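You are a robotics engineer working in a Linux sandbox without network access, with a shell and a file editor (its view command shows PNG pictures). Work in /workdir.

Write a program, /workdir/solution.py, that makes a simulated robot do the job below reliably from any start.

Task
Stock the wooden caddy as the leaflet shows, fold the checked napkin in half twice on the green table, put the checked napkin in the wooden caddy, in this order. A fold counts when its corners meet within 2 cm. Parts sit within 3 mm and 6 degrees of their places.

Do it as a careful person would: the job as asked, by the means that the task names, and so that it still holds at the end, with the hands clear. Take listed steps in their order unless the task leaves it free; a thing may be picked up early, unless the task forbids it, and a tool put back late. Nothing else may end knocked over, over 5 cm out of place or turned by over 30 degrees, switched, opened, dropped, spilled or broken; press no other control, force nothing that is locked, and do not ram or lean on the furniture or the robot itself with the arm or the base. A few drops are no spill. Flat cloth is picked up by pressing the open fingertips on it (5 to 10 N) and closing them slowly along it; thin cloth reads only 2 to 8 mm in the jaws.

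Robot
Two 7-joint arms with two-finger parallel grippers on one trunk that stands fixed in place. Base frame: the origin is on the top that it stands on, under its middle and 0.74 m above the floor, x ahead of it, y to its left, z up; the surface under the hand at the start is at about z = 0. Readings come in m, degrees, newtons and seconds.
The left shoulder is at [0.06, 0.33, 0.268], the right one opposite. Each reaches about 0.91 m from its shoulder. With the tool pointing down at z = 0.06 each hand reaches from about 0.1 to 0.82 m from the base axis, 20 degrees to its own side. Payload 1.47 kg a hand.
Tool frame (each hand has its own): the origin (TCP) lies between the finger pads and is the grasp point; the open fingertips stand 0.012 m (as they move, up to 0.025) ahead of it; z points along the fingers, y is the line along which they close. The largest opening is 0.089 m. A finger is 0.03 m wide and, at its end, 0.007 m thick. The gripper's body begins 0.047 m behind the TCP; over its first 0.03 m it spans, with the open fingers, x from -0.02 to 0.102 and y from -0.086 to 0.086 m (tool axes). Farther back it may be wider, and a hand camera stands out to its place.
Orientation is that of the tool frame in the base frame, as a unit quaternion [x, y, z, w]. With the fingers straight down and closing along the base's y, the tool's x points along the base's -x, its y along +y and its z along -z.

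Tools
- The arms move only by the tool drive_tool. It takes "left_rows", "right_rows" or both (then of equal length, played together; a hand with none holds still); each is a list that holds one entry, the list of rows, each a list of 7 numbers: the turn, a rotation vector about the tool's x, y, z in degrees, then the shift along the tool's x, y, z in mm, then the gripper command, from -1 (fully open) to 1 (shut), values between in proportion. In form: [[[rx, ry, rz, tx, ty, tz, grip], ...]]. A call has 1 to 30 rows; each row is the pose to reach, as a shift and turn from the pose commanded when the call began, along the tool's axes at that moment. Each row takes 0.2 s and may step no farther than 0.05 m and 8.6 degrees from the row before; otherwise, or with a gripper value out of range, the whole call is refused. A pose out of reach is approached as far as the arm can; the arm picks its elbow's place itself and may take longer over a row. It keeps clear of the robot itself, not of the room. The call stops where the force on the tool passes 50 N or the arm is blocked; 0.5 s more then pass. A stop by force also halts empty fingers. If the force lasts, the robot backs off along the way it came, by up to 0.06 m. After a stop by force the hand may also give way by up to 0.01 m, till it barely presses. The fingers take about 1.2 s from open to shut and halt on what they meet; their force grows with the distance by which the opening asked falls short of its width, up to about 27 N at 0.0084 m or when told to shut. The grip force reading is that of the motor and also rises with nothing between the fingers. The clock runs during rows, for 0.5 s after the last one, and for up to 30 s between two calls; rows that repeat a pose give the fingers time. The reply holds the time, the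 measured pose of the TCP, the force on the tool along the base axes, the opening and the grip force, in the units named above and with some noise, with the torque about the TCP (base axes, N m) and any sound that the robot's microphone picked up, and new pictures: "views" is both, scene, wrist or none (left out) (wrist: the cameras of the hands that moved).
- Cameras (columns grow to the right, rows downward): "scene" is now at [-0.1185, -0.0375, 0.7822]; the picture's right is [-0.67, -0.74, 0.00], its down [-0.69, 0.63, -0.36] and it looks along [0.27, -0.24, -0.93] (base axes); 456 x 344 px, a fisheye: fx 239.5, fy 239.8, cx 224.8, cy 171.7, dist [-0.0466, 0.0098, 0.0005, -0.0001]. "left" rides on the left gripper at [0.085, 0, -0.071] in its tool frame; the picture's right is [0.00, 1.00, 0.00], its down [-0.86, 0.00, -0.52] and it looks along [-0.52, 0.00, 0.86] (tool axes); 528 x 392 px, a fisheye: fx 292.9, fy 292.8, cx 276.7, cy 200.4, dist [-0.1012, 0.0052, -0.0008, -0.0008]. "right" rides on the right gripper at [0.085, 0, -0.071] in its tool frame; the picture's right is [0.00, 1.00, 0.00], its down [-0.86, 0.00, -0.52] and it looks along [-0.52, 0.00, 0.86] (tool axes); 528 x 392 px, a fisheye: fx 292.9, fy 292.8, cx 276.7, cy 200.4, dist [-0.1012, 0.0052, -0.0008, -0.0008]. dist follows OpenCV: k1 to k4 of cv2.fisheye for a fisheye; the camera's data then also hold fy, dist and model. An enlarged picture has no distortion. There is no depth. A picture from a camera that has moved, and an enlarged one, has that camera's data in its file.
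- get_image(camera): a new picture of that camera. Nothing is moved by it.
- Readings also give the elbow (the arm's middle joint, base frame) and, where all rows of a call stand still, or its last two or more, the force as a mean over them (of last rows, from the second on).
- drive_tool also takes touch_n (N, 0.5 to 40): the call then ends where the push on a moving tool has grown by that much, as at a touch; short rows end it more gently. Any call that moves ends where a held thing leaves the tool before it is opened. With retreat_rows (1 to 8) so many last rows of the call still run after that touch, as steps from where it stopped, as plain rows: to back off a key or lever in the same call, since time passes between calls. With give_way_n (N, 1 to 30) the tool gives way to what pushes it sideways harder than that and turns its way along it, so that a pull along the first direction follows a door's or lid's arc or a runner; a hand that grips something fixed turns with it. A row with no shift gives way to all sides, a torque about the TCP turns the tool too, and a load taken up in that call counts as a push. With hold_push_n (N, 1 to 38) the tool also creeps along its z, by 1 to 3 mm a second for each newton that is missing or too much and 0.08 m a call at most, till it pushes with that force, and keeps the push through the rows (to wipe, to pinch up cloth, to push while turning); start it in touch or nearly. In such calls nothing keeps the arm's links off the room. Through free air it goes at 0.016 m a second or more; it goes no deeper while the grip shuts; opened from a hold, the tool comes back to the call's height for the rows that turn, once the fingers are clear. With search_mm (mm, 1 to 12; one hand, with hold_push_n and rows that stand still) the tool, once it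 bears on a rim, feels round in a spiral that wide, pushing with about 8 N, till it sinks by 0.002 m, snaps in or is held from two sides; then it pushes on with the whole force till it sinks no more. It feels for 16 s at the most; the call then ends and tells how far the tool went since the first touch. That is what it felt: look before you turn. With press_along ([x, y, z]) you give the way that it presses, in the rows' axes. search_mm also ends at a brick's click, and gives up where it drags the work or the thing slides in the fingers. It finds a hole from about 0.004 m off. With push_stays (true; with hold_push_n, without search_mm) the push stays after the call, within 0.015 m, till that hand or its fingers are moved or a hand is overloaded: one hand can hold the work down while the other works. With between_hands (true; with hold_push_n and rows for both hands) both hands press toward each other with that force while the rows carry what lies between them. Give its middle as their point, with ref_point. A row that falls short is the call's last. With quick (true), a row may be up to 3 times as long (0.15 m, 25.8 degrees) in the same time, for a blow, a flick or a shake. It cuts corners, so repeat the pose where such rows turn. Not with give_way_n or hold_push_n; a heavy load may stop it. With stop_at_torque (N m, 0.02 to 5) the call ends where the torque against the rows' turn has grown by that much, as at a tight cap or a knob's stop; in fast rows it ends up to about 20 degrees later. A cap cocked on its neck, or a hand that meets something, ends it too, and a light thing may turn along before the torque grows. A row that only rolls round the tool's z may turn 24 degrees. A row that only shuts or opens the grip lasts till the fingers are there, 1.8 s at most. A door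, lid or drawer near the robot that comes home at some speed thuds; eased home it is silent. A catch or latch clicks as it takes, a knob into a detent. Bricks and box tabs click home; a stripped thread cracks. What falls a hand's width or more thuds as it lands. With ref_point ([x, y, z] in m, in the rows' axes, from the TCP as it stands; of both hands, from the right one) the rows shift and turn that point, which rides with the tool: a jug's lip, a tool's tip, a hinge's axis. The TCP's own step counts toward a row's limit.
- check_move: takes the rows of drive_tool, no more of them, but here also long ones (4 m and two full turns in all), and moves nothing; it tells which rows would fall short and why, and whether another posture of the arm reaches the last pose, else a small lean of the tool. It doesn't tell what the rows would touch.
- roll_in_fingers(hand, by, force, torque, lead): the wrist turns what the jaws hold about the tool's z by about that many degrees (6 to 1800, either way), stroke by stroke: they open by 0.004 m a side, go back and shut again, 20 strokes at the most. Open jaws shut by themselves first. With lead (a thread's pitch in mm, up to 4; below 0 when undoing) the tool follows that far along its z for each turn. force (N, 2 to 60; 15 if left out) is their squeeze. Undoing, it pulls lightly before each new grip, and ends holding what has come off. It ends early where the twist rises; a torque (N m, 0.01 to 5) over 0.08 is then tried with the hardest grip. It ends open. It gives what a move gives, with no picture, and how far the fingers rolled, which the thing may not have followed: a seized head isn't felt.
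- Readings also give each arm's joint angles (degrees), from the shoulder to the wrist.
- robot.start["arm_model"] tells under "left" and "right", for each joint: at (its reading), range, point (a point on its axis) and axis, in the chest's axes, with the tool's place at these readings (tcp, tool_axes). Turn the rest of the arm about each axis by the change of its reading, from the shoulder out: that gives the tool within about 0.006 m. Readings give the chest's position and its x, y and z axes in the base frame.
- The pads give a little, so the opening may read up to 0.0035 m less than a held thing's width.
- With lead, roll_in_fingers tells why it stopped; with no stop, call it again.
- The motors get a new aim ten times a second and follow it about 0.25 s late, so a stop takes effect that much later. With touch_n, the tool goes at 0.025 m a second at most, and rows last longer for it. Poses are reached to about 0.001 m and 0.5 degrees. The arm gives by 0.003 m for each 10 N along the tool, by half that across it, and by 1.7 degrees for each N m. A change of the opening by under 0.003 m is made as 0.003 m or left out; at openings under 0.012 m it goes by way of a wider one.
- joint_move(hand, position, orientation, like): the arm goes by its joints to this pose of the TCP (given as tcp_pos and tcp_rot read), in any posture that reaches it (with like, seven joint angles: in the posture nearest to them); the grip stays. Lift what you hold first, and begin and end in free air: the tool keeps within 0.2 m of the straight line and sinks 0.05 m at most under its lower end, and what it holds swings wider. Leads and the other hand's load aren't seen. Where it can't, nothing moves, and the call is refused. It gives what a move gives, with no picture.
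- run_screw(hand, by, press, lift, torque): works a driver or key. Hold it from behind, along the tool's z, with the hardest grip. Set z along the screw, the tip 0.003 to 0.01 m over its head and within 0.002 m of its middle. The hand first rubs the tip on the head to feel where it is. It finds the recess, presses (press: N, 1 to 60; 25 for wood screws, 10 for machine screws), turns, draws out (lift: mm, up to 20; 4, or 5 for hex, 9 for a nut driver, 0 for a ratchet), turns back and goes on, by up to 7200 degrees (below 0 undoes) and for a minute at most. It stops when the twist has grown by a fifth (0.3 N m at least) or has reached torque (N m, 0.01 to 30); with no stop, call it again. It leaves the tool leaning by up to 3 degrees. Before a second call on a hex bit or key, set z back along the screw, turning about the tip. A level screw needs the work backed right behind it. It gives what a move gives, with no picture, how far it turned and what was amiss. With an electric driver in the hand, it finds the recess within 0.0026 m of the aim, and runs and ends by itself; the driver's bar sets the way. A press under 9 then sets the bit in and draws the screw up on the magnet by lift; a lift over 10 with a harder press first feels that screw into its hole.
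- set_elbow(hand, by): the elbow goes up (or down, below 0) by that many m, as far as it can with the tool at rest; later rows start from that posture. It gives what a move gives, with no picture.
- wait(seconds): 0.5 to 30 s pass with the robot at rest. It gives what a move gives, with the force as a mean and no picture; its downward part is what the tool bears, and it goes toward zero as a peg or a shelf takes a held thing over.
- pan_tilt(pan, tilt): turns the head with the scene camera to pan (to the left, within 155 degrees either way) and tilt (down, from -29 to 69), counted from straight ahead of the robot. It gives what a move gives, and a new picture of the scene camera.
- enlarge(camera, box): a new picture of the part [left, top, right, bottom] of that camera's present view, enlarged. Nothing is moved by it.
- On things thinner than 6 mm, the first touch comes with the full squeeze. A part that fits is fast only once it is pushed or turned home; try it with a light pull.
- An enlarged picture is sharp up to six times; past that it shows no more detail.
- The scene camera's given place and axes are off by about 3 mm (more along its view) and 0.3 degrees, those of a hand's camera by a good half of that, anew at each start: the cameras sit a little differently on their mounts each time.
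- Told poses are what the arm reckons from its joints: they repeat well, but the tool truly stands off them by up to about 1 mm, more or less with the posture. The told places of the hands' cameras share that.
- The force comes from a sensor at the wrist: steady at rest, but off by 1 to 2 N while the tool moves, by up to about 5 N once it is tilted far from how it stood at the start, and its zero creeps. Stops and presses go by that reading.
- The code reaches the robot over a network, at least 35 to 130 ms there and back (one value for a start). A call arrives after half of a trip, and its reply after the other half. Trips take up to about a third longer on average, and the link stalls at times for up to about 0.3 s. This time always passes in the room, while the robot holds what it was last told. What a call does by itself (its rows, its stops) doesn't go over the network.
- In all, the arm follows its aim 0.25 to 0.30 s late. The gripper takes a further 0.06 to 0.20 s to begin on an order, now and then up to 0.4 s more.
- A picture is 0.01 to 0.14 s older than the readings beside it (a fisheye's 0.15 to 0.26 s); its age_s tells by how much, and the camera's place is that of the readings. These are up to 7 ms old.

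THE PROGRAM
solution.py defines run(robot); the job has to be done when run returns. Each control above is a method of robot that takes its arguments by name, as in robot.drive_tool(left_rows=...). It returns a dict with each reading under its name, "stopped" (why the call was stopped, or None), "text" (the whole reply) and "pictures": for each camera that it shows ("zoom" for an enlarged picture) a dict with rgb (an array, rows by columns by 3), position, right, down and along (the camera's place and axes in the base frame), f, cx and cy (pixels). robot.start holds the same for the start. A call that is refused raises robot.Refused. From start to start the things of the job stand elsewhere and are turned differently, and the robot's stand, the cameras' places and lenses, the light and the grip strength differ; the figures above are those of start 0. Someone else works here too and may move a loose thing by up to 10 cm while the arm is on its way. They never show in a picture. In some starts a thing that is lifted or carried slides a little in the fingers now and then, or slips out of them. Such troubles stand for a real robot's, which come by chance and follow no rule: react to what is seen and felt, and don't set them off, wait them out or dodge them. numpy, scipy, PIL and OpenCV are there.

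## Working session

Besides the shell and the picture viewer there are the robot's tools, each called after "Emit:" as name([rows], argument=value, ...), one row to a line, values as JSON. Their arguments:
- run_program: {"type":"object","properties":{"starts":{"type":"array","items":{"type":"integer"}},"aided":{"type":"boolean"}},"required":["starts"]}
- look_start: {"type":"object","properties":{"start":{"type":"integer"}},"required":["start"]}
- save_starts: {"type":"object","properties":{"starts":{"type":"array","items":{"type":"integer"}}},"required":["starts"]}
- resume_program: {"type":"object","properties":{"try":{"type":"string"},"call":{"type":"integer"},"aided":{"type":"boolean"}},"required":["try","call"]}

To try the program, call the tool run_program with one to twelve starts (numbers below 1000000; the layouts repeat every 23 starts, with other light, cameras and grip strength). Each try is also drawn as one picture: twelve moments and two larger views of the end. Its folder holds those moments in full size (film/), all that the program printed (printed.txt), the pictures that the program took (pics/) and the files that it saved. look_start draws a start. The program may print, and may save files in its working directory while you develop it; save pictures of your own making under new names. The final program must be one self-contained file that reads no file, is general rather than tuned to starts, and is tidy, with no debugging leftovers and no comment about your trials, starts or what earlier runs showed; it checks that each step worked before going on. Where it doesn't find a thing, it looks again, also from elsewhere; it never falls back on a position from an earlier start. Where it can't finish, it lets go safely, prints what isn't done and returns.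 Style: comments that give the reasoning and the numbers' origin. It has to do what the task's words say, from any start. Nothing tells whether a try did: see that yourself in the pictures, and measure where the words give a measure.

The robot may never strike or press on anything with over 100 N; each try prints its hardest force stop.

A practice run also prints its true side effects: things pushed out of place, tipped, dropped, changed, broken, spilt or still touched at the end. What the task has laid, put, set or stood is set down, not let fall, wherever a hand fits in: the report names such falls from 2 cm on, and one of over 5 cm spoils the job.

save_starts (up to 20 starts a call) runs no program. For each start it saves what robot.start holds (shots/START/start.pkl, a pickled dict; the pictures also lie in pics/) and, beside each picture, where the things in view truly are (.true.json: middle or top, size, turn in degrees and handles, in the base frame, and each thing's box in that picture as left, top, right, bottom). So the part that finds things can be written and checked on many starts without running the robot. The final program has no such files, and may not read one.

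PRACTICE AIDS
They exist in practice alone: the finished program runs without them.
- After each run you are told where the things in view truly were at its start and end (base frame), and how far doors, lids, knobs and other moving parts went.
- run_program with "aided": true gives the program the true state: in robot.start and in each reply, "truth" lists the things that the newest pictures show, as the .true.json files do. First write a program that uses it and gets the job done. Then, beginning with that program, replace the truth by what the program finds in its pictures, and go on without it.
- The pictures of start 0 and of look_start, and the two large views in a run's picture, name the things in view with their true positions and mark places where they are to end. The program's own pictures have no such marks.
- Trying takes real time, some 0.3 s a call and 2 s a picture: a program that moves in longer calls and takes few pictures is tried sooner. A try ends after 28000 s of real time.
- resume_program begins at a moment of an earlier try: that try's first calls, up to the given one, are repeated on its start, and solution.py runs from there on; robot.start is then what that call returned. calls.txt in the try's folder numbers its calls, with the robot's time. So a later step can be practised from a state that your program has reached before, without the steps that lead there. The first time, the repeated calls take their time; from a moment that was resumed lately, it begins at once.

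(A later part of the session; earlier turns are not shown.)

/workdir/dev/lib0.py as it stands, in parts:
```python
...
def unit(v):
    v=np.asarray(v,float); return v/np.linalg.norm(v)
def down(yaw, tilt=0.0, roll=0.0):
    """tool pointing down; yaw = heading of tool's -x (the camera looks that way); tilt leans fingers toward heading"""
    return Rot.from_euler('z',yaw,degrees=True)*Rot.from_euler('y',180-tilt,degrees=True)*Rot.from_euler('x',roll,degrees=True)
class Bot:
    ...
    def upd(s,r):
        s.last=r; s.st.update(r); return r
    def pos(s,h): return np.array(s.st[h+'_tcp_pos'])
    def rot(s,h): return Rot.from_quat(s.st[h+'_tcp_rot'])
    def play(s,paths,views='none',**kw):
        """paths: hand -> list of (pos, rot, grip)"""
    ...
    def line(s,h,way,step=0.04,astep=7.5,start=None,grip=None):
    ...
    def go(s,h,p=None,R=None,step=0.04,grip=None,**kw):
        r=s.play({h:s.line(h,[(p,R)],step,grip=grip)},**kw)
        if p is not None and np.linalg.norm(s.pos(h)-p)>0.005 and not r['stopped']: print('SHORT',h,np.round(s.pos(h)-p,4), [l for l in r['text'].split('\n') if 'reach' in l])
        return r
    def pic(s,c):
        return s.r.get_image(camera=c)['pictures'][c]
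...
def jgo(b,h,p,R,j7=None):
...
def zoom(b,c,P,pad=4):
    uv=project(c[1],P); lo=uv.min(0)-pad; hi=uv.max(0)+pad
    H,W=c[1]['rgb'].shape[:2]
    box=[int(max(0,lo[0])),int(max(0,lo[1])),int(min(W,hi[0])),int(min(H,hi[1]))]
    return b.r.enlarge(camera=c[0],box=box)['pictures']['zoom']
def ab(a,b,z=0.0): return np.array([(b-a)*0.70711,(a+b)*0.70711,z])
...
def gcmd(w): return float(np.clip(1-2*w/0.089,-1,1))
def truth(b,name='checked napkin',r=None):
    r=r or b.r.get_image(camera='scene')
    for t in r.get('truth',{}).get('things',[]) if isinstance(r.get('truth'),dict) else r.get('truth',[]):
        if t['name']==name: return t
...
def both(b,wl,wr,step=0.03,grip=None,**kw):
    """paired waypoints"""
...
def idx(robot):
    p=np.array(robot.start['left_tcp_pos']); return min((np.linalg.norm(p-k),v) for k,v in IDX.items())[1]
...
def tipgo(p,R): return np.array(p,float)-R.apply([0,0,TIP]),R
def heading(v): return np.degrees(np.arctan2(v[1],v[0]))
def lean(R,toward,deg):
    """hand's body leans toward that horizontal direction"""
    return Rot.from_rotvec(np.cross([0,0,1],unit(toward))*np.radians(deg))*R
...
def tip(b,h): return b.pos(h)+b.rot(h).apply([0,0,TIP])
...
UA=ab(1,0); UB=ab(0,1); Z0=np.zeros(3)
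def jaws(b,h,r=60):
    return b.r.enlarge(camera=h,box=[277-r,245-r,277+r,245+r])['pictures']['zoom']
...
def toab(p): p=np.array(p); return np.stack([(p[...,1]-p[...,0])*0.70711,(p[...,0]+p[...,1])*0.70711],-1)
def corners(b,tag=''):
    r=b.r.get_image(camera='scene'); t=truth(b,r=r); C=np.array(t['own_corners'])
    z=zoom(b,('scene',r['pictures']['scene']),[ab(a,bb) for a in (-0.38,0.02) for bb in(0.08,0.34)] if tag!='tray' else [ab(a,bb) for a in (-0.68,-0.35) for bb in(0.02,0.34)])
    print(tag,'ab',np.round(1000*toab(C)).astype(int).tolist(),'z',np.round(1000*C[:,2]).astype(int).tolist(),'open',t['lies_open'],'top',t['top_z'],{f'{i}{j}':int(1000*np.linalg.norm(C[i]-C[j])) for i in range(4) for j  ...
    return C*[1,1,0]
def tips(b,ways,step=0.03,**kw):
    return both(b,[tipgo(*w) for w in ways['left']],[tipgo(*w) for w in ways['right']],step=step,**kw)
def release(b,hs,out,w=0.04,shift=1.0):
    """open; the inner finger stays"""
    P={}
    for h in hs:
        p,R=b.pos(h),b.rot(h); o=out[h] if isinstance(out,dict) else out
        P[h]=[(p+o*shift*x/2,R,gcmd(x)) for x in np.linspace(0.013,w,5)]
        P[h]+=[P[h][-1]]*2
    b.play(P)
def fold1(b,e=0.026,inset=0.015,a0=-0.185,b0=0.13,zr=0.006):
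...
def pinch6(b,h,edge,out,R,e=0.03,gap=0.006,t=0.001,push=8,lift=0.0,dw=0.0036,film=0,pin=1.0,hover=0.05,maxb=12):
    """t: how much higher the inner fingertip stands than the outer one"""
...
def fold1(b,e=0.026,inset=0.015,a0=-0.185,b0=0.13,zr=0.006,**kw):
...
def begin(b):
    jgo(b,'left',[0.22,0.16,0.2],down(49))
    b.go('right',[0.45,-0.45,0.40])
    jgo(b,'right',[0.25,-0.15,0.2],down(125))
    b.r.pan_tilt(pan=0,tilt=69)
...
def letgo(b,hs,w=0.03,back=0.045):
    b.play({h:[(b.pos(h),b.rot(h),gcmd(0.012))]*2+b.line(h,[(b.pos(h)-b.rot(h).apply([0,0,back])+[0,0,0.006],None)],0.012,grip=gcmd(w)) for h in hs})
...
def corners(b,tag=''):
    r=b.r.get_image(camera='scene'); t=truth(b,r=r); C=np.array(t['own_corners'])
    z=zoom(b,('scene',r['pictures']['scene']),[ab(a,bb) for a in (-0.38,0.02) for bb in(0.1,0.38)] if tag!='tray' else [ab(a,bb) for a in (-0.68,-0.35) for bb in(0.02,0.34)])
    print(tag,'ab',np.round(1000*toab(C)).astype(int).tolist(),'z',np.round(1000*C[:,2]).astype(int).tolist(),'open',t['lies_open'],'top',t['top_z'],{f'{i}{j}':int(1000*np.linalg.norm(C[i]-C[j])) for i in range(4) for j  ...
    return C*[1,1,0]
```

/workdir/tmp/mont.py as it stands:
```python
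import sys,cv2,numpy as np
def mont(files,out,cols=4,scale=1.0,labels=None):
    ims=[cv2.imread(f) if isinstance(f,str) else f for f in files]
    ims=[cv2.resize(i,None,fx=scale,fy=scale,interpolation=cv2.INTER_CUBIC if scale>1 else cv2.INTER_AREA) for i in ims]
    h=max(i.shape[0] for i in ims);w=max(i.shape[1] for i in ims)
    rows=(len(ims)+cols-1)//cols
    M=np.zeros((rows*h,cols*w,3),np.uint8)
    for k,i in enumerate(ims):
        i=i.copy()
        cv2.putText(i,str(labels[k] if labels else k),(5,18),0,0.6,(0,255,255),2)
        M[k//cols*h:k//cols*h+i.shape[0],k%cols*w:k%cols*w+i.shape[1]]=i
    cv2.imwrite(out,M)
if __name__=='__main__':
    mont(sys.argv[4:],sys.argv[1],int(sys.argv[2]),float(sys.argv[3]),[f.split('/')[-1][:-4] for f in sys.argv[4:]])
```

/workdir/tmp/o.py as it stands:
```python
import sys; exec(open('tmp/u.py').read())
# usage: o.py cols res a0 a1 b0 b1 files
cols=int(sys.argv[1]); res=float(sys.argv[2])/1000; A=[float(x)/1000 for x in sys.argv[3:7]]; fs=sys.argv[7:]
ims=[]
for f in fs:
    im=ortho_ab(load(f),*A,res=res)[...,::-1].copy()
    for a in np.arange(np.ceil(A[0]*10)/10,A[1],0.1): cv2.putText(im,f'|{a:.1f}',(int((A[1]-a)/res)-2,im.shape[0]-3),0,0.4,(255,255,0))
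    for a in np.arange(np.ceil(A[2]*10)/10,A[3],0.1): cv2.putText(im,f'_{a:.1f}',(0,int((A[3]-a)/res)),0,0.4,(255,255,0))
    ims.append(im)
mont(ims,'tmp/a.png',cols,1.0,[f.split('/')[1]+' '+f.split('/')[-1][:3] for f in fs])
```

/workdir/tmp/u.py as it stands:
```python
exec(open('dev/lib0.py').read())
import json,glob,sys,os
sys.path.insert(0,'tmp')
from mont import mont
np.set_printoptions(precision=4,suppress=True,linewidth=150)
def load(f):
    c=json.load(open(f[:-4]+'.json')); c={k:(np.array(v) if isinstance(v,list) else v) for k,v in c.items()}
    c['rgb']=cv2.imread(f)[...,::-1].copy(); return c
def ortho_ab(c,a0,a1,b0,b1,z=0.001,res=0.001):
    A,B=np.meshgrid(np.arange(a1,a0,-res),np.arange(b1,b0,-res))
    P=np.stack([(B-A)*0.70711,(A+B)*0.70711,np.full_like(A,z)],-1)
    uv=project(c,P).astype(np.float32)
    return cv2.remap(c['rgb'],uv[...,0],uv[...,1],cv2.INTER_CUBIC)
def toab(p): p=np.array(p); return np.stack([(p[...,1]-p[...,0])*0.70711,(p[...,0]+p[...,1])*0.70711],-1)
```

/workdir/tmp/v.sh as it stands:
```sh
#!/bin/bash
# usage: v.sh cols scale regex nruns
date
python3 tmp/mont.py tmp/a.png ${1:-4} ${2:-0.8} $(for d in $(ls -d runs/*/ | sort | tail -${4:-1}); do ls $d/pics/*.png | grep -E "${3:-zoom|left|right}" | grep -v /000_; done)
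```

Emit:
run_program(starts=[0,1], aided=true)

```text
start 0: the program ran to its end; ended at 64 s after 39 calls; force stops 0; side effects: none; picture: runs/019_start0/film.png
truly, at the start (base frame, m): white shaker middle [0.717, -0.297, 0.048], turned 135.0 degrees; black shaker middle [0.674, -0.419, 0.048], turned 135.0 degrees; red sauce bottle middle [0.552, -0.462, 0.055], turned 135.0 degrees; green sauce bottle middle [0.729, -0.364, 0.055], turned 135.0 degrees; orange sauce bottle middle [0.607, -0.407, 0.055], turned 135.0 degrees; ranch bottle middle [0.662, -0.352, 0.055], turned 135.0 degrees; lime juice bottle middle [0.619, -0.474, 0.055], turned 135.0 degrees; checked napkin middle [0.194, 0.027, 0.014], its own corners [[0.247, 0.031, 0.001], [0.231, -0.056, 0.004], [0.12, -0.092, 0.001], [0.168, 0.155, 0.001]], 35% lying open; green table top [0.214, -0.26, 0.0], turned 135.0 degrees; wooden caddy top [0.508, -0.227, 0.006], turned 135.0 degrees; table caddy leaflet middle [0.249, -0.608, 0.133], turned 127.0 degrees; wooden caddy middle [0.486, -0.249, 0.015], turned 135.0 degrees; bottle board middle [0.654, -0.4, 0.004], turned 135.0 degrees
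truly, at the end (base frame, m): white shaker middle [0.717, -0.297, 0.048], turned 135.0 degrees; black shaker middle [0.674, -0.419, 0.048], turned 135.0 degrees; red sauce bottle middle [0.552, -0.462, 0.055], turned 135.0 degrees; green sauce bottle middle [0.729, -0.364, 0.055], turned 135.0 degrees; orange sauce bottle middle [0.607, -0.407, 0.055], turned 135.0 degrees; ranch bottle middle [0.662, -0.352, 0.055], turned 135.0 degrees; lime juice bottle middle [0.619, -0.474, 0.055], turned 135.0 degrees; checked napkin middle [0.316, 0.058, 0.002], its own corners [[0.257, 0.231, 0.009], [0.488, -0.001, 0.001], [0.484, -0.01, 0.015], [0.253, 0.226, 0.014]], 50% lying open; green table top [0.214, -0.26, 0.0], turned 135.0 degrees; wooden caddy top [0.508, -0.227, 0.006], turned 135.0 degrees; wooden caddy middle [0.486, -0.249, 0.015], turned 135.0 degrees; bottle board middle [0.654, -0.4, 0.004], turned 135.0 degrees
SHORT left [-0.0016  0.0025 -0.0043] []
pinch left z-0.7 cop-6 F6.4 w 0.0024 0.0024 9.9 
pinch right z-0.2 cop-13 F8.0 w 0.0024 0.0024 10.0 
stretched 0.3164 3.7
laid ab [[-18, 345], [-346, 344], [-351, 90], [-18, 89]] z [9, 1, 101, 102] open 0.78 top 0.116 {}
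SHORT left [-0.092 -0.07  -0.094] ['right hand out of reach, approached as far as the arm can: row 2 (row 2: the arm is stretched; short by 0.009 m and 0.0 degrees)']
SHORT right [ 0.065  0.329 -0.103] ['right hand out of reach, approached as far as the arm can: row 2 (row 2: the arm is stretched; short by 0.009 m and 0.0 degrees)']
fold1 ab [[-18, 345], [-346, 344], [-349, 335], [-19, 339]] z [9, 1, 15, 14] open 0.5 top 0.016 {'21': 17, '30': 8}
right [ 0.4203 -0.0997  0.1201] F [0.1, -0.4, -0.3] w 0.0 gf 20.3 J [32.1, 1.1, 0.6, 135.0, -0.4, 43.9, 32.8] t 63.8

start 1: the program ran to its end; ended at 62 s after 35 calls; force stops 0; side effects: none; picture: runs/019_start1/film.png
truly, at the start (base frame, m): white shaker middle [0.717, -0.297, 0.048], turned 135.0 degrees; black shaker middle [0.674, -0.419, 0.048], turned 135.0 degrees; red sauce bottle middle [0.552, -0.462, 0.055], turned 135.0 degrees; green sauce bottle middle [0.729, -0.364, 0.055], turned 135.0 degrees; orange sauce bottle middle [0.607, -0.407, 0.055], turned 135.0 degrees; ranch bottle middle [0.662, -0.352, 0.055], turned 135.0 degrees; lime juice bottle middle [0.619, -0.474, 0.055], turned 135.0 degrees; checked napkin middle [0.194, 0.027, 0.014], its own corners [[0.247, 0.031, 0.001], [0.231, -0.056, 0.004], [0.12, -0.092, 0.001], [0.168, 0.155, 0.001]], 35% lying open; green table top [0.214, -0.26, 0.0], turned 135.0 degrees; wooden caddy top [0.508, -0.227, 0.006], turned 135.0 degrees; table caddy leaflet middle [0.346, -0.633, 0.133], turned 123.0 degrees; wooden caddy middle [0.486, -0.249, 0.015], turned 135.0 degrees
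truly, at the end (base frame, m): white shaker middle [0.717, -0.297, 0.048], turned 135.0 degrees; black shaker middle [0.674, -0.419, 0.048], turned 135.0 degrees; red sauce bottle middle [0.552, -0.462, 0.055], turned 135.0 degrees; green sauce bottle middle [0.729, -0.364, 0.055], turned 135.0 degrees; orange sauce bottle middle [0.607, -0.407, 0.055], turned 135.0 degrees; ranch bottle middle [0.662, -0.352, 0.055], turned 135.0 degrees; lime juice bottle middle [0.619, -0.474, 0.055], turned 135.0 degrees; checked napkin middle [0.313, 0.059, 0.002], its own corners [[0.254, 0.233, 0.008], [0.487, 0.0, 0.001], [0.484, -0.003, 0.011], [0.246, 0.229, 0.013]], 52% lying open; green table top [0.214, -0.26, 0.0], turned 135.0 degrees; wooden caddy top [0.508, -0.227, 0.006], turned 135.0 degrees; wooden caddy middle [0.486, -0.249, 0.015], turned 135.0 degrees; bottle board middle [0.654, -0.4, 0.004], turned 135.0 degrees
pinch left z-1.7 cop-13 F8.0 w 0.0024 0.0024 4.0 
pinch right z-1.4 cop-2 F9.1 w 0.0024 0.0024 4.7 
stretched 0.3173 2.9
laid ab [[-16, 344], [-344, 342], [-348, 89], [-13, 89]] z [9, 1, 101, 102] open 0.78 top 0.116 {}
SHORT left [-0.102 -0.074 -0.105] ['right hand out of reach, approached as far as the arm can: row 2 (row 2: the arm is stretched; short by 0.009 m and 0.0 degrees)']
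SHORT right [ 0.052  0.318 -0.121] ['right hand out of reach, approached as far as the arm can: row 2 (row 2: the arm is stretched; short by 0.009 m and 0.0 degrees)']
fold1 ab [[-15, 344], [-344, 344], [-344, 340], [-12, 336]] z [8, 1, 11, 13] open 0.52 top 0.013 {'21': 10, '30': 10}
```

```bash
cd /workdir; tmp/v.sh 6 0.6 zoom 2
```

```text
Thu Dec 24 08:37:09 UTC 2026
```

View /workdir/tmp/a.png

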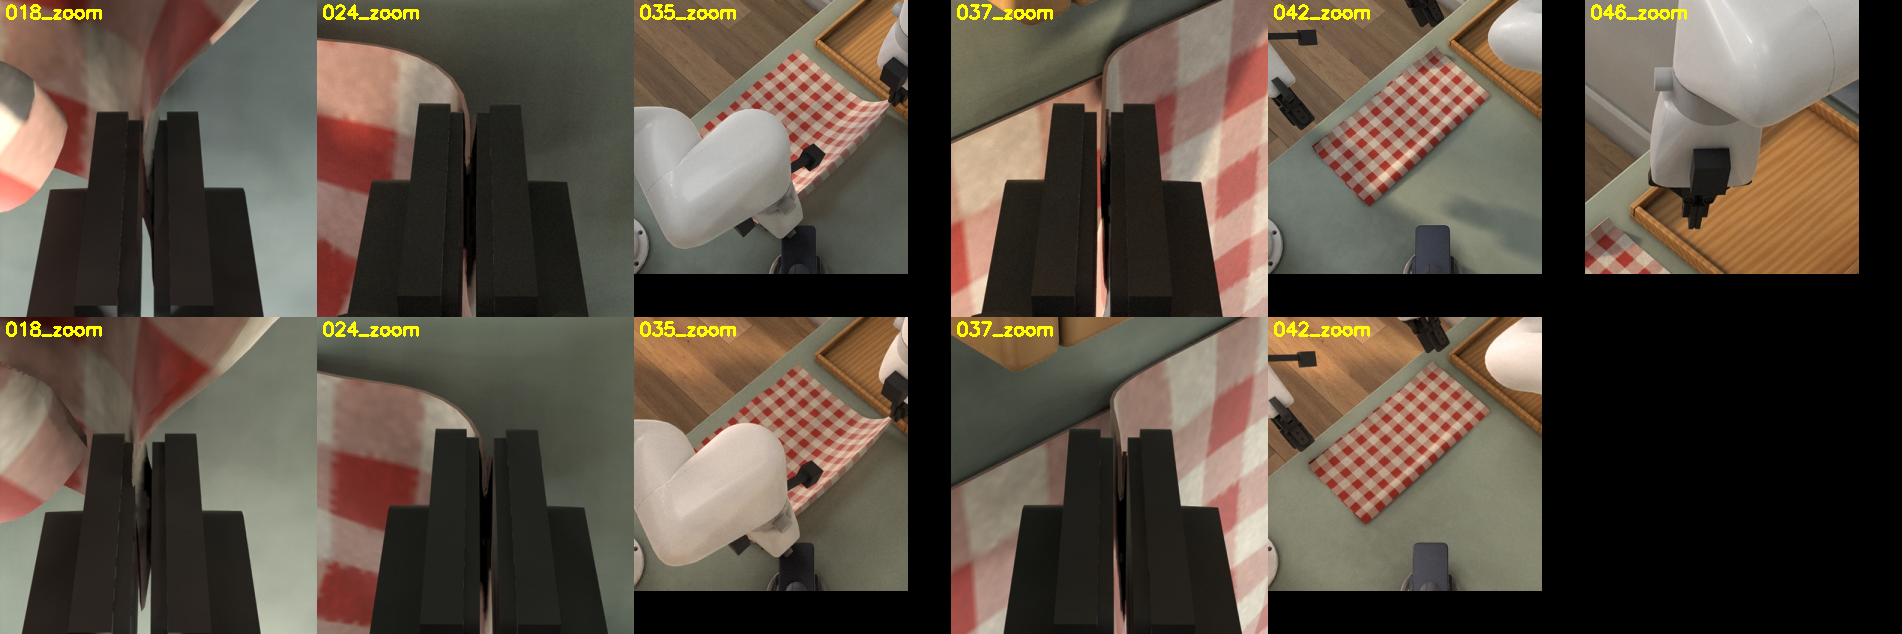

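```bash
cd /workdir; tail -6 runs/019_start1/calls.txt; cat >> dev/lib0.py <<'E'
def park(b):
    both(b,[(b.pos('left')*[1,1,0]+[0,0,0.11],down(heading(-b.rot('left').apply([1,0,0])))),([0.36,0.3,0.22],down(180))],[(b.pos('right')*[1,1,0]+[0,0,0.11],down(heading(-b.rot('right').apply([1,0,0])))),([0.42,-0.32,0.22],down(180))])
def grab2(b,pl,pr,out,e,t,**kw):
    u=unit(pl-pr); R=down(heading(u)+180)
    ok=pinch6(b,'left',pl,out,R,e=e,t=t,hover=0.08,**kw); jaws(b,'left')
    b.play({'left':b.line('left',[tipgo(tip(b,'left')+[0,0,0.006],lean(R,u,12))])})
    ok&=pinch6(b,'right',pr,out,R,e=e,t=t,hover=0.08,**kw); jaws(b,'right')
    return ok
def fold2(b,C,e=0.04,t=0.002,th=35,zr=0.018,inset=0.008,W=0.163,**kw):
    A=(C[0]+C[3])/2; B=(C[1]+C[2])/2; fw=unit(B-A); u=np.cross([0,0,1],fw); u*=np.sign(u@UB); R=down(heading(u)+180)
    if not grab2(b,A-u*inset,A-u*(W-inset),-fw,e,t,**kw): return False
    S=np.linalg.norm(B-A)-2*e; P={h:tip(b,h)*[1,1,0] for h in('left','right')}
    Wy=[(0.08,0.025,0),(0.28,0.07,3),(0.5,0.10,10),(0.76,0.078,25),(0.94,0.04,th),(1,zr,th)]
    tips(b,{h:[(P[h]+fw*S*x+[0,0,z],lean(lean(R,u,s),fw,l+1e-6)) for x,z,l in Wy] for h,s in(('left',8),('right',-2))},step=0.02)
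    jaws(b,'right')
    letgo(b,['left','right'])
    park(b)
    return True
E
cat > dev/e1.py <<'E'
def run(robot):
    b=Bot(robot); park(b)
    C=corners(b,'fold1')
    if not fold2(b,C): return
    C=corners(b,'fold2')
E
cat dev/lib0.py dev/e1.py > solution.py
```

```text
30 58.3 s drive_tool
31 58.4 s enlarge
32 60.7 s drive_tool
33 61.8 s drive_tool
34 61.9 s get_image
35 61.9 s enlarge
```

Emit:
resume_program(try="runs/019_start1", call=32, aided=true)

```text
start 1: the program ran to its end; ended at 104 s after 18 calls; force stops 0; side effects: none; picture: runs/020_start1/film.png
truly, at the start (base frame, m): white shaker middle [0.717, -0.297, 0.048], turned 135.0 degrees; black shaker middle [0.674, -0.419, 0.048], turned 135.0 degrees; red sauce bottle middle [0.552, -0.462, 0.055], turned 135.0 degrees; green sauce bottle middle [0.729, -0.364, 0.055], turned 135.0 degrees; orange sauce bottle middle [0.607, -0.407, 0.055], turned 135.0 degrees; ranch bottle middle [0.662, -0.352, 0.055], turned 135.0 degrees; lime juice bottle middle [0.619, -0.474, 0.055], turned 135.0 degrees; checked napkin middle [0.194, 0.027, 0.014], its own corners [[0.247, 0.031, 0.001], [0.231, -0.056, 0.004], [0.12, -0.092, 0.001], [0.168, 0.155, 0.001]], 35% lying open; green table top [0.214, -0.26, 0.0], turned 135.0 degrees; wooden caddy top [0.508, -0.227, 0.006], turned 135.0 degrees; table caddy leaflet middle [0.346, -0.633, 0.133], turned 123.0 degrees; wooden caddy middle [0.486, -0.249, 0.015], turned 135.0 degrees
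truly, at the end (base frame, m): white shaker middle [0.717, -0.297, 0.048], turned 135.0 degrees; black shaker middle [0.674, -0.419, 0.048], turned 135.0 degrees; red sauce bottle middle [0.552, -0.462, 0.055], turned 135.0 degrees; green sauce bottle middle [0.729, -0.364, 0.055], turned 135.0 degrees; orange sauce bottle middle [0.607, -0.407, 0.055], turned 135.0 degrees; ranch bottle middle [0.662, -0.352, 0.055], turned 135.0 degrees; lime juice bottle middle [0.619, -0.474, 0.055], turned 135.0 degrees; checked napkin middle [0.37, 0.003, 0.003], its own corners [[0.466, 0.025, 0.004], [0.483, -0.002, 0.001], [0.484, -0.006, 0.007], [0.475, 0.01, 0.019]], 27% lying open; green table top [0.214, -0.26, 0.0], turned 135.0 degrees; wooden caddy top [0.508, -0.227, 0.006], turned 135.0 degrees; wooden caddy middle [0.486, -0.249, 0.015], turned 135.0 degrees; bottle board middle [0.654, -0.4, 0.004], turned 135.0 degrees; table caddy leaflet middle [0.346, -0.633, 0.133], turned 123.0 degrees; soup bowl middle [0.368, 0.679, 0.194], turned -135.0 degrees
fold1 ab [[-15, 344], [-344, 344], [-344, 340], [-12, 336]] z [8, 1, 11, 13] open 0.52 top 0.013 {'21': 10, '30': 10}
pinch left z-0.8 cop-0 F7.9 w 0.0024 0.0024 4.6 
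pinch right z-0.9 cop6 F8.5 w 0.0044 0.0044 10.0 
SHORT right [-0.    -0.003 -0.004] []
fold2 ab [[-312, 347], [-343, 340], [-346, 338], [-329, 343]] z [4, 1, 7, 19] open 0.27 top 0.022 {'10': 32, '20': 35, '21': 7, '30': 23, '31': 23, '32': 21}
```

```bash
cd /workdir; d=$(ls -d runs/*/ | sort | tail -1); python3 tmp/mont.py tmp/a.png 5 0.7 $(ls $d/pics/*zoom.png | tail -5)
```

```text
(no output)
```

View /workdir/tmp/a.png

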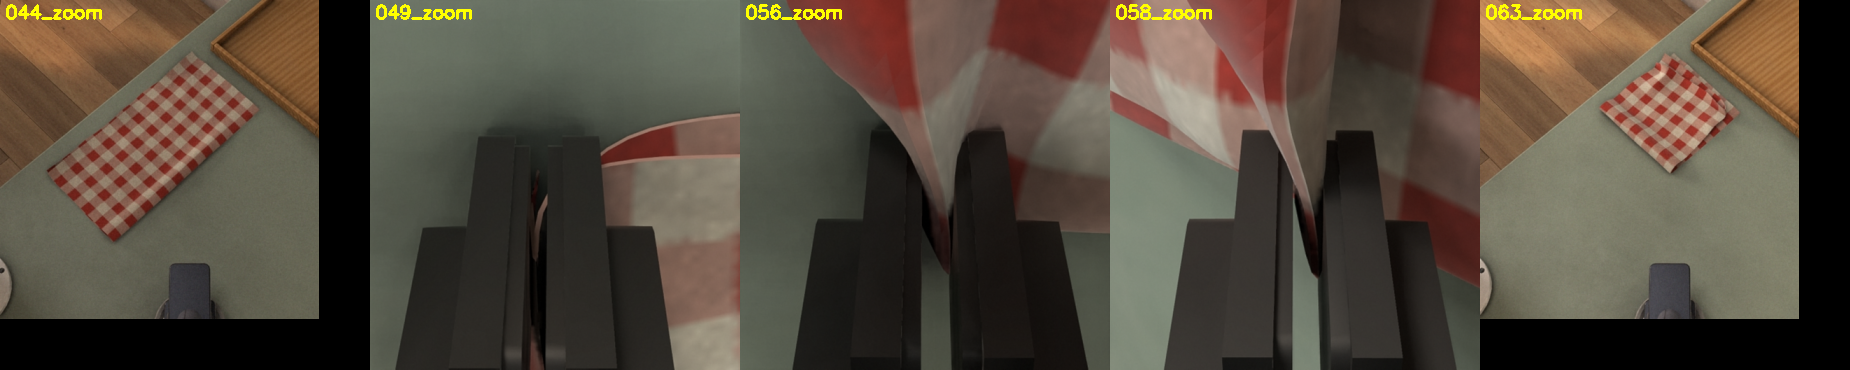

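```bash
cd /workdir; python3 tmp/o.py 2 0.35 -380 -130 140 380 runs/020_start1/pics/{044,063}_zoom.png
```

```text
(no output)
```

View /workdir/tmp/a.png

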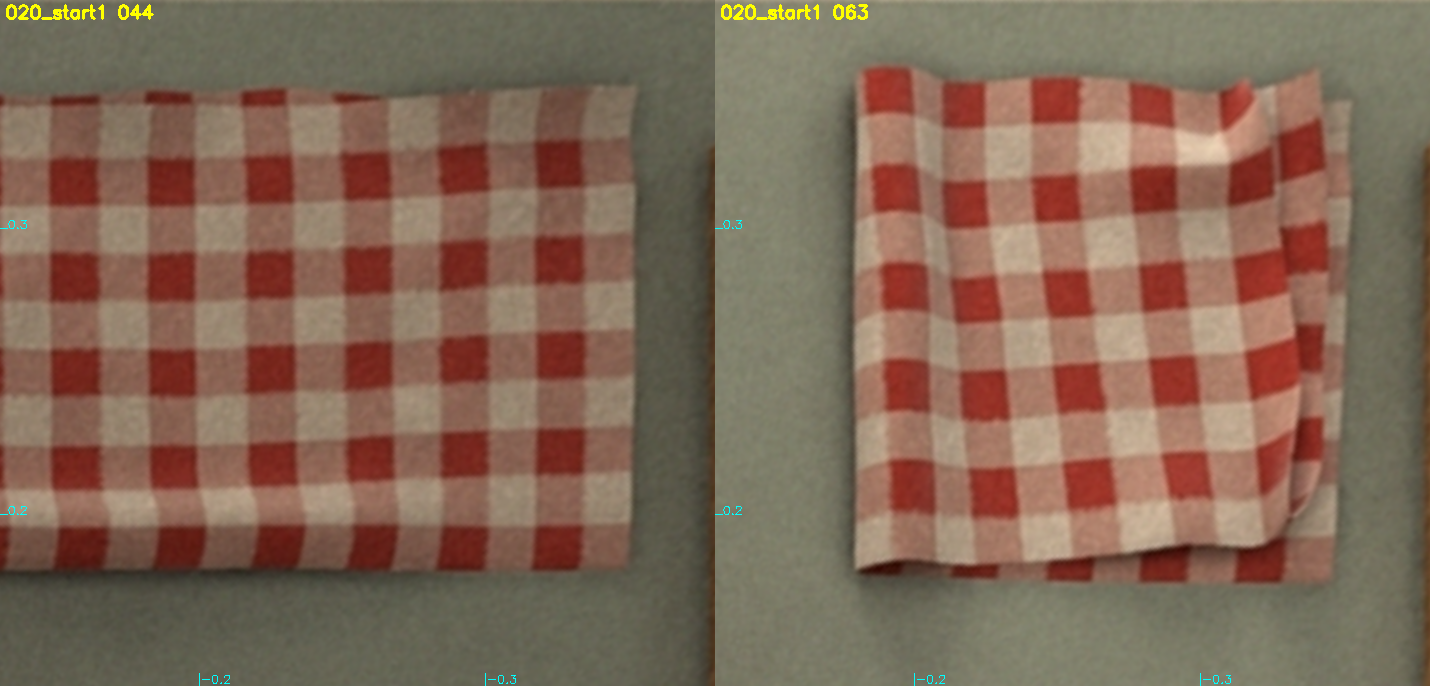

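```bash
cd /workdir; cat >> dev/lib0.py <<'E'
def press(b,h,p,R,push=10,n=8,w=0.013,z0=0.008,up=0.04):
    p=np.array([p[0],p[1],0.0])
    b.play({h:b.line(h,[tipgo(p+[0,0,0.05],R),tipgo(p+[0,0,z0+0.012],R),tipgo(p+[0,0,z0],R)],grip=gcmd(w))})
    b.play({h:[(b.pos(h),b.rot(h),gcmd(w))]*n},hold_push_n=push)
    b.go(h,b.pos(h)+[0,0,up])
def tr(b,tag=''):
    t=truth(b); C=np.array(t['own_corners'])
    print(tag,np.round(1000*np.c_[toab(C),C[:,2]]).astype(int).tolist(),t['top_z'],{f'{i}{j}':int(1000*np.linalg.norm(C[i]-C[j])) for i in range(4) for j in range(i) if np.linalg.norm(C[i]-C[j])<0.12})
    return C*[1,1,0]
E
cat > dev/e1.py <<'E'
def run(robot):
    b=Bot(robot); park(b)
    C=tr(b,'0'); b.upd(robot.wait(seconds=10)); tr(b,'waited')
    press(b,'right',ab(-0.33,0.323),down(135),10,8); tr(b,'10N')
    press(b,'right',ab(-0.33,0.323),down(135),25,30); tr(b,'25N long')
    press(b,'right',ab(-0.33,0.335),down(135),10,8); tr(b,'10N at hem')
    press(b,'left',ab(-0.028,0.33),down(135),10,8); tr(b,'L 10N')
    press(b,'left',ab(-0.028,0.32),down(135),20,20,w=0.004); tr(b,'L 20N')
    jgo(b,'right',ab(-0.2,0.2,0.2),down(135)); b.go('left',[0.36,0.3,0.22],down(180))
    b.go('right',*tipgo(ab(-0.22,0.34,0.035),down(135,15)),grip=-1)
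    p=b.pic('right'); zoom(b,('right',p),[ab(a,bb,z) for a in(-0.07,0) for bb in(0.28,0.37) for z in(0,0.02)])
E
cat dev/lib0.py dev/e1.py > solution.py
```

```text
(no output)
```

Emit:
resume_program(try="runs/019_start1", call=32, aided=true)

```text
start 1: the program ran to its end; ended at 114 s after 29 calls; force stops 0; side effects: none; picture: runs/021_start1/film.png
truly, at the start (base frame, m): white shaker middle [0.717, -0.297, 0.048], turned 135.0 degrees; black shaker middle [0.674, -0.419, 0.048], turned 135.0 degrees; red sauce bottle middle [0.552, -0.462, 0.055], turned 135.0 degrees; green sauce bottle middle [0.729, -0.364, 0.055], turned 135.0 degrees; orange sauce bottle middle [0.607, -0.407, 0.055], turned 135.0 degrees; ranch bottle middle [0.662, -0.352, 0.055], turned 135.0 degrees; lime juice bottle middle [0.619, -0.474, 0.055], turned 135.0 degrees; checked napkin middle [0.194, 0.027, 0.014], its own corners [[0.247, 0.031, 0.001], [0.231, -0.056, 0.004], [0.12, -0.092, 0.001], [0.168, 0.155, 0.001]], 35% lying open; green table top [0.214, -0.26, 0.0], turned 135.0 degrees; wooden caddy top [0.508, -0.227, 0.006], turned 135.0 degrees; table caddy leaflet middle [0.346, -0.633, 0.133], turned 123.0 degrees; wooden caddy middle [0.486, -0.249, 0.015], turned 135.0 degrees
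truly, at the end (base frame, m): ranch bottle middle [0.662, -0.352, 0.055], turned 135.0 degrees; checked napkin middle [0.315, 0.06, 0.001], its own corners [[0.255, 0.232, 0.005], [0.489, 0.002, 0.001], [0.488, 0.0, 0.007], [0.249, 0.23, 0.006]], 50% lying open; green table top [0.214, -0.26, 0.0], turned 135.0 degrees; wooden caddy top [0.508, -0.227, 0.006], turned 135.0 degrees; wooden caddy middle [0.486, -0.249, 0.015], turned 135.0 degrees; soup bowl middle [0.368, 0.679, 0.194], turned -135.0 degrees
0 [[-15, 344, 8], [-344, 344, 1], [-344, 340, 11], [-12, 336, 13]] 0.013 {'21': 10, '30': 10}
waited [[-15, 344, 8], [-344, 344, 1], [-344, 340, 11], [-12, 336, 13]] 0.013 {'21': 10, '30': 10}
SHORT right [-0.0012 -0.0013 -0.0053] []
10N [[-15, 344, 8], [-344, 345, 1], [-344, 343, 7], [-12, 336, 13]] 0.013 {'21': 6, '30': 10}
SHORT right [-0.0032 -0.0036 -0.0149] []
25N long [[-15, 344, 9], [-344, 346, 1], [-344, 344, 7], [-13, 335, 14]] 0.014 {'21': 6, '30': 10}
SHORT right [-0.0017 -0.0007 -0.0053] []
10N at hem [[-15, 344, 9], [-344, 347, 1], [-345, 345, 7], [-13, 335, 14]] 0.014 {'21': 6, '30': 10}
L 10N [[-15, 344, 6], [-344, 347, 1], [-345, 345, 7], [-13, 338, 7]] 0.011 {'21': 6, '30': 6}
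SHORT left [-0.0039  0.0029 -0.0069] []
L 20N [[-16, 344, 5], [-344, 347, 1], [-345, 345, 7], [-13, 339, 6]] 0.011 {'21': 6, '30': 6}
```

```bash
cd /workdir; d=$(ls -d runs/*/ | sort | tail -1); python3 tmp/mont.py tmp/a.png 5 1 $(ls $d/pics/*.png | tail -2)
```

```text
(no output)
```

View /workdir/tmp/a.png

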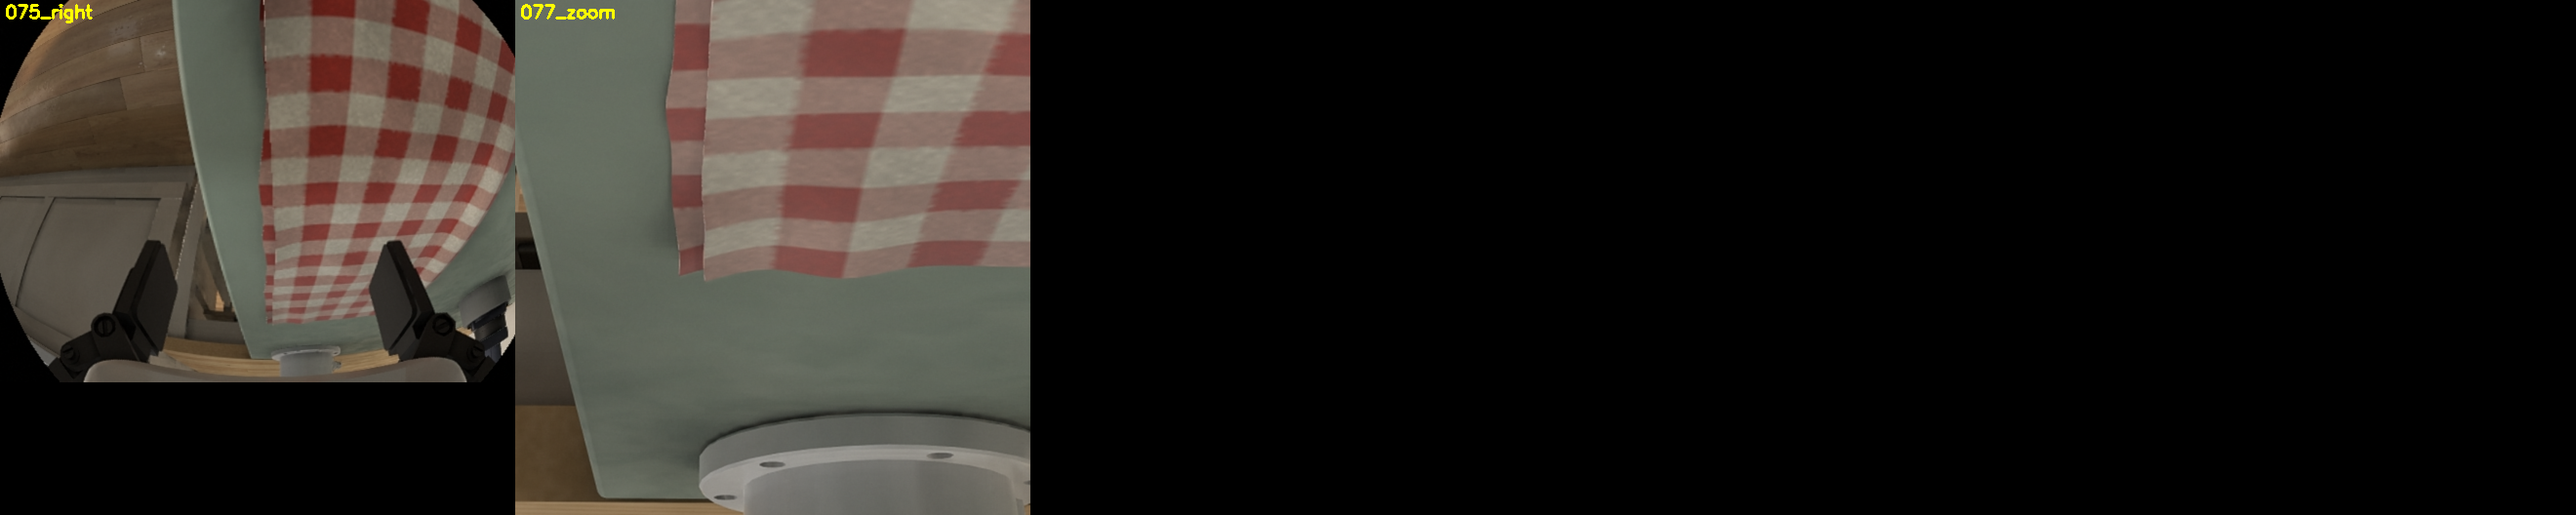

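```bash
cd /workdir; cat >> dev/lib0.py <<'E'
def up(b,hs,z):
    b.play({h:b.line(h,[(b.pos(h)+[0,0,z],None)]) for h in hs})
def press2(b,P,R,push=10,z0=0.01):
    b.play({h:b.line(h,[tipgo(p+[0,0,0.06],R),tipgo(p+[0,0,z0+0.012],R),tipgo(p+[0,0,z0],R)],grip=gcmd(0.013)) for h,p in P.items()})
    for h in P: b.play({h:[(b.pos(h),b.rot(h),gcmd(0.013))]*7},hold_push_n=push)
    up(b,P,0.05)
def grab2(b,pl,pr,out,e,t,yaw,**kw):
    u=unit(pl-pr); R=down(heading(u)+yaw); P={'left':pl,'right':pr}
    h1,h2,s=('left','right',1) if yaw else ('right','left',-1)
    b.play({h1:b.line(h1,[tipgo(P[h1]+[0,0,0.1],R)]),h2:b.line(h2,[tipgo(P[h2]-s*u*0.1+[0,0,0.12],R)])})
    ok=pinch6(b,h1,P[h1],out,R,e=e,t=t,hover=0.06,**kw); jaws(b,h1)
    up(b,[h1],0.008)
    b.play({h1:b.line(h1,[tipgo(tip(b,h1)*[1,1,0]+[0,0,0.007],lean(R,s*u,12))])})
    ok&=pinch6(b,h2,P[h2],out,R,e=e,t=t,hover=0.06,**kw); jaws(b,h2)
    up(b,[h2],0.008)
    return ok
def fold2(b,C,e=0.04,t=0.002,th=35,zr=0.018,inset=0.012,W=0.163,over=0.008,**kw):
    A=(C[0]+C[3])/2; B=(C[1]+C[2])/2; fw=unit(B-A); u=np.cross([0,0,1],fw); u*=np.sign(u@UB); R=down(heading(u)+180)
    if not grab2(b,A-u*inset,A-u*(W-inset+0.004),-fw,e,t,180,**kw): return False
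    S=np.linalg.norm(B-A)-2*e+over; P={h:tip(b,h)*[1,1,0] for h in('left','right')}
    Wy=[(0.08,0.025,0),(0.28,0.07,3),(0.5,0.10,10),(0.76,0.078,25),(0.94,0.04,th),(1,zr,th)]
    tips(b,{h:[(P[h]+fw*S*x+[0,0,z],lean(lean(R,u,s),fw,l+1e-6)) for x,z,l in Wy] for h,s in(('left',10),('right',-2))},step=0.02)
    letgo(b,['left','right'])
    park(b)
    return True
def carry(b,C,side,flip,e=0.042,t=0.004,W=0.163,inset=0.012,th=30,zr=0.022):
    c=toab(C); a0=c[:,0].min()+0.004; b1=c[:,1].max() if side>0 else c[:,1].mean()-W
    if not grab2(b,ab(a0+W-inset,b1),ab(a0+inset,b1),side*UB,e,t,0): return False
    R=down(135); P={h:toab(tip(b,h)) for h in('left','right')}; D=P['left'][0]-P['right'][0]; a1=(P['left'][0]+P['right'][0])/2; b0=P['left'][1]; L=W-e
    d=-side if flip else side; am=-0.5
    Wy=[(a1,b0-side*0.06,0.07,0),(a1,b0-side*0.10,L+0.01,0),(a1,b0-side*0.1,L+0.06,0)]
    if d<0: Wy+=[(am,0.35,L+0.06,0),(am,0.35,L+0.015,0),(am,0.26,L-0.03,0.3),(am,0.21,0.06,0.8),(am,0.295-L,0.006+zr,1)]
    else: Wy+=[(am,0.11,L+0.06,0),(am,0.11,L+0.005,0),(am,0.17,L-0.02,0.3),(am,0.225,0.06,0.8),(am,0.13+L,0.006+zr,1)]
    tips(b,{h:[(ab(a+s*D/2,x,z),lean(lean(R,UA,l),d*UB,k*(th if flip else -10)+1e-6)) for a,x,z,k in Wy] for h,s,l in(('left',1,2),('right',-1,-10))},step=0.02)
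    if flip: letgo(b,['left','right'])
    else: release(b,['left','right'],d*UB,w=0.05)
    both(b,[(b.pos('left')*[1,1,0]+[0,0,0.16],down(135)),([0.36,0.3,0.22],down(180))],[(b.pos('right')*[1,1,0]-UA*0.03+[0,0,0.16],down(135)),([0.42,-0.45,0.35],down(135))])
    return True
E
cat > dev/e1.py <<'E'
def run(robot):
    b=Bot(robot); k=idx(robot)%4; begin(b)
    if not fold1(b,e=0.04,t=0.0008): return
    C=tr(b,'fold1')
    press2(b,{'left':C[3]-UA*0.015-UB*0.017,'right':C[2]+UA*0.015-UB*0.017},down(135)); park(b)
    C=corners(b,'pressed')
    if not fold2(b,C,**[dict(e=0.04),dict(e=0.046),dict(e=0.04,t=0.0015,push=12),dict(e=0.046,t=0.0015,push=12,th=42)][k]): return
    C=corners(b,'fold2')
    m=(C[1]+C[2])/2
    press(b,'right',m+UA*0.02-UB*0.015,down(225)); press(b,'right',m+UA*0.02-UB*0.145,down(225)); park(b)
    C=corners(b,'pressed')
    if not carry(b,C,*[(1,1),(-1,0),(-1,1),(1,0)][k]): return
    C=corners(b,'tray')
E
sed -i 's/^    jaws(b,.right.)$//; s/lift=0.02,\*\*kw); jaws(b,.[a-z]*.)/lift=0.02,**kw)/' dev/lib0.py
cat dev/lib0.py dev/e1.py > solution.py
```

```text
(no output)
```

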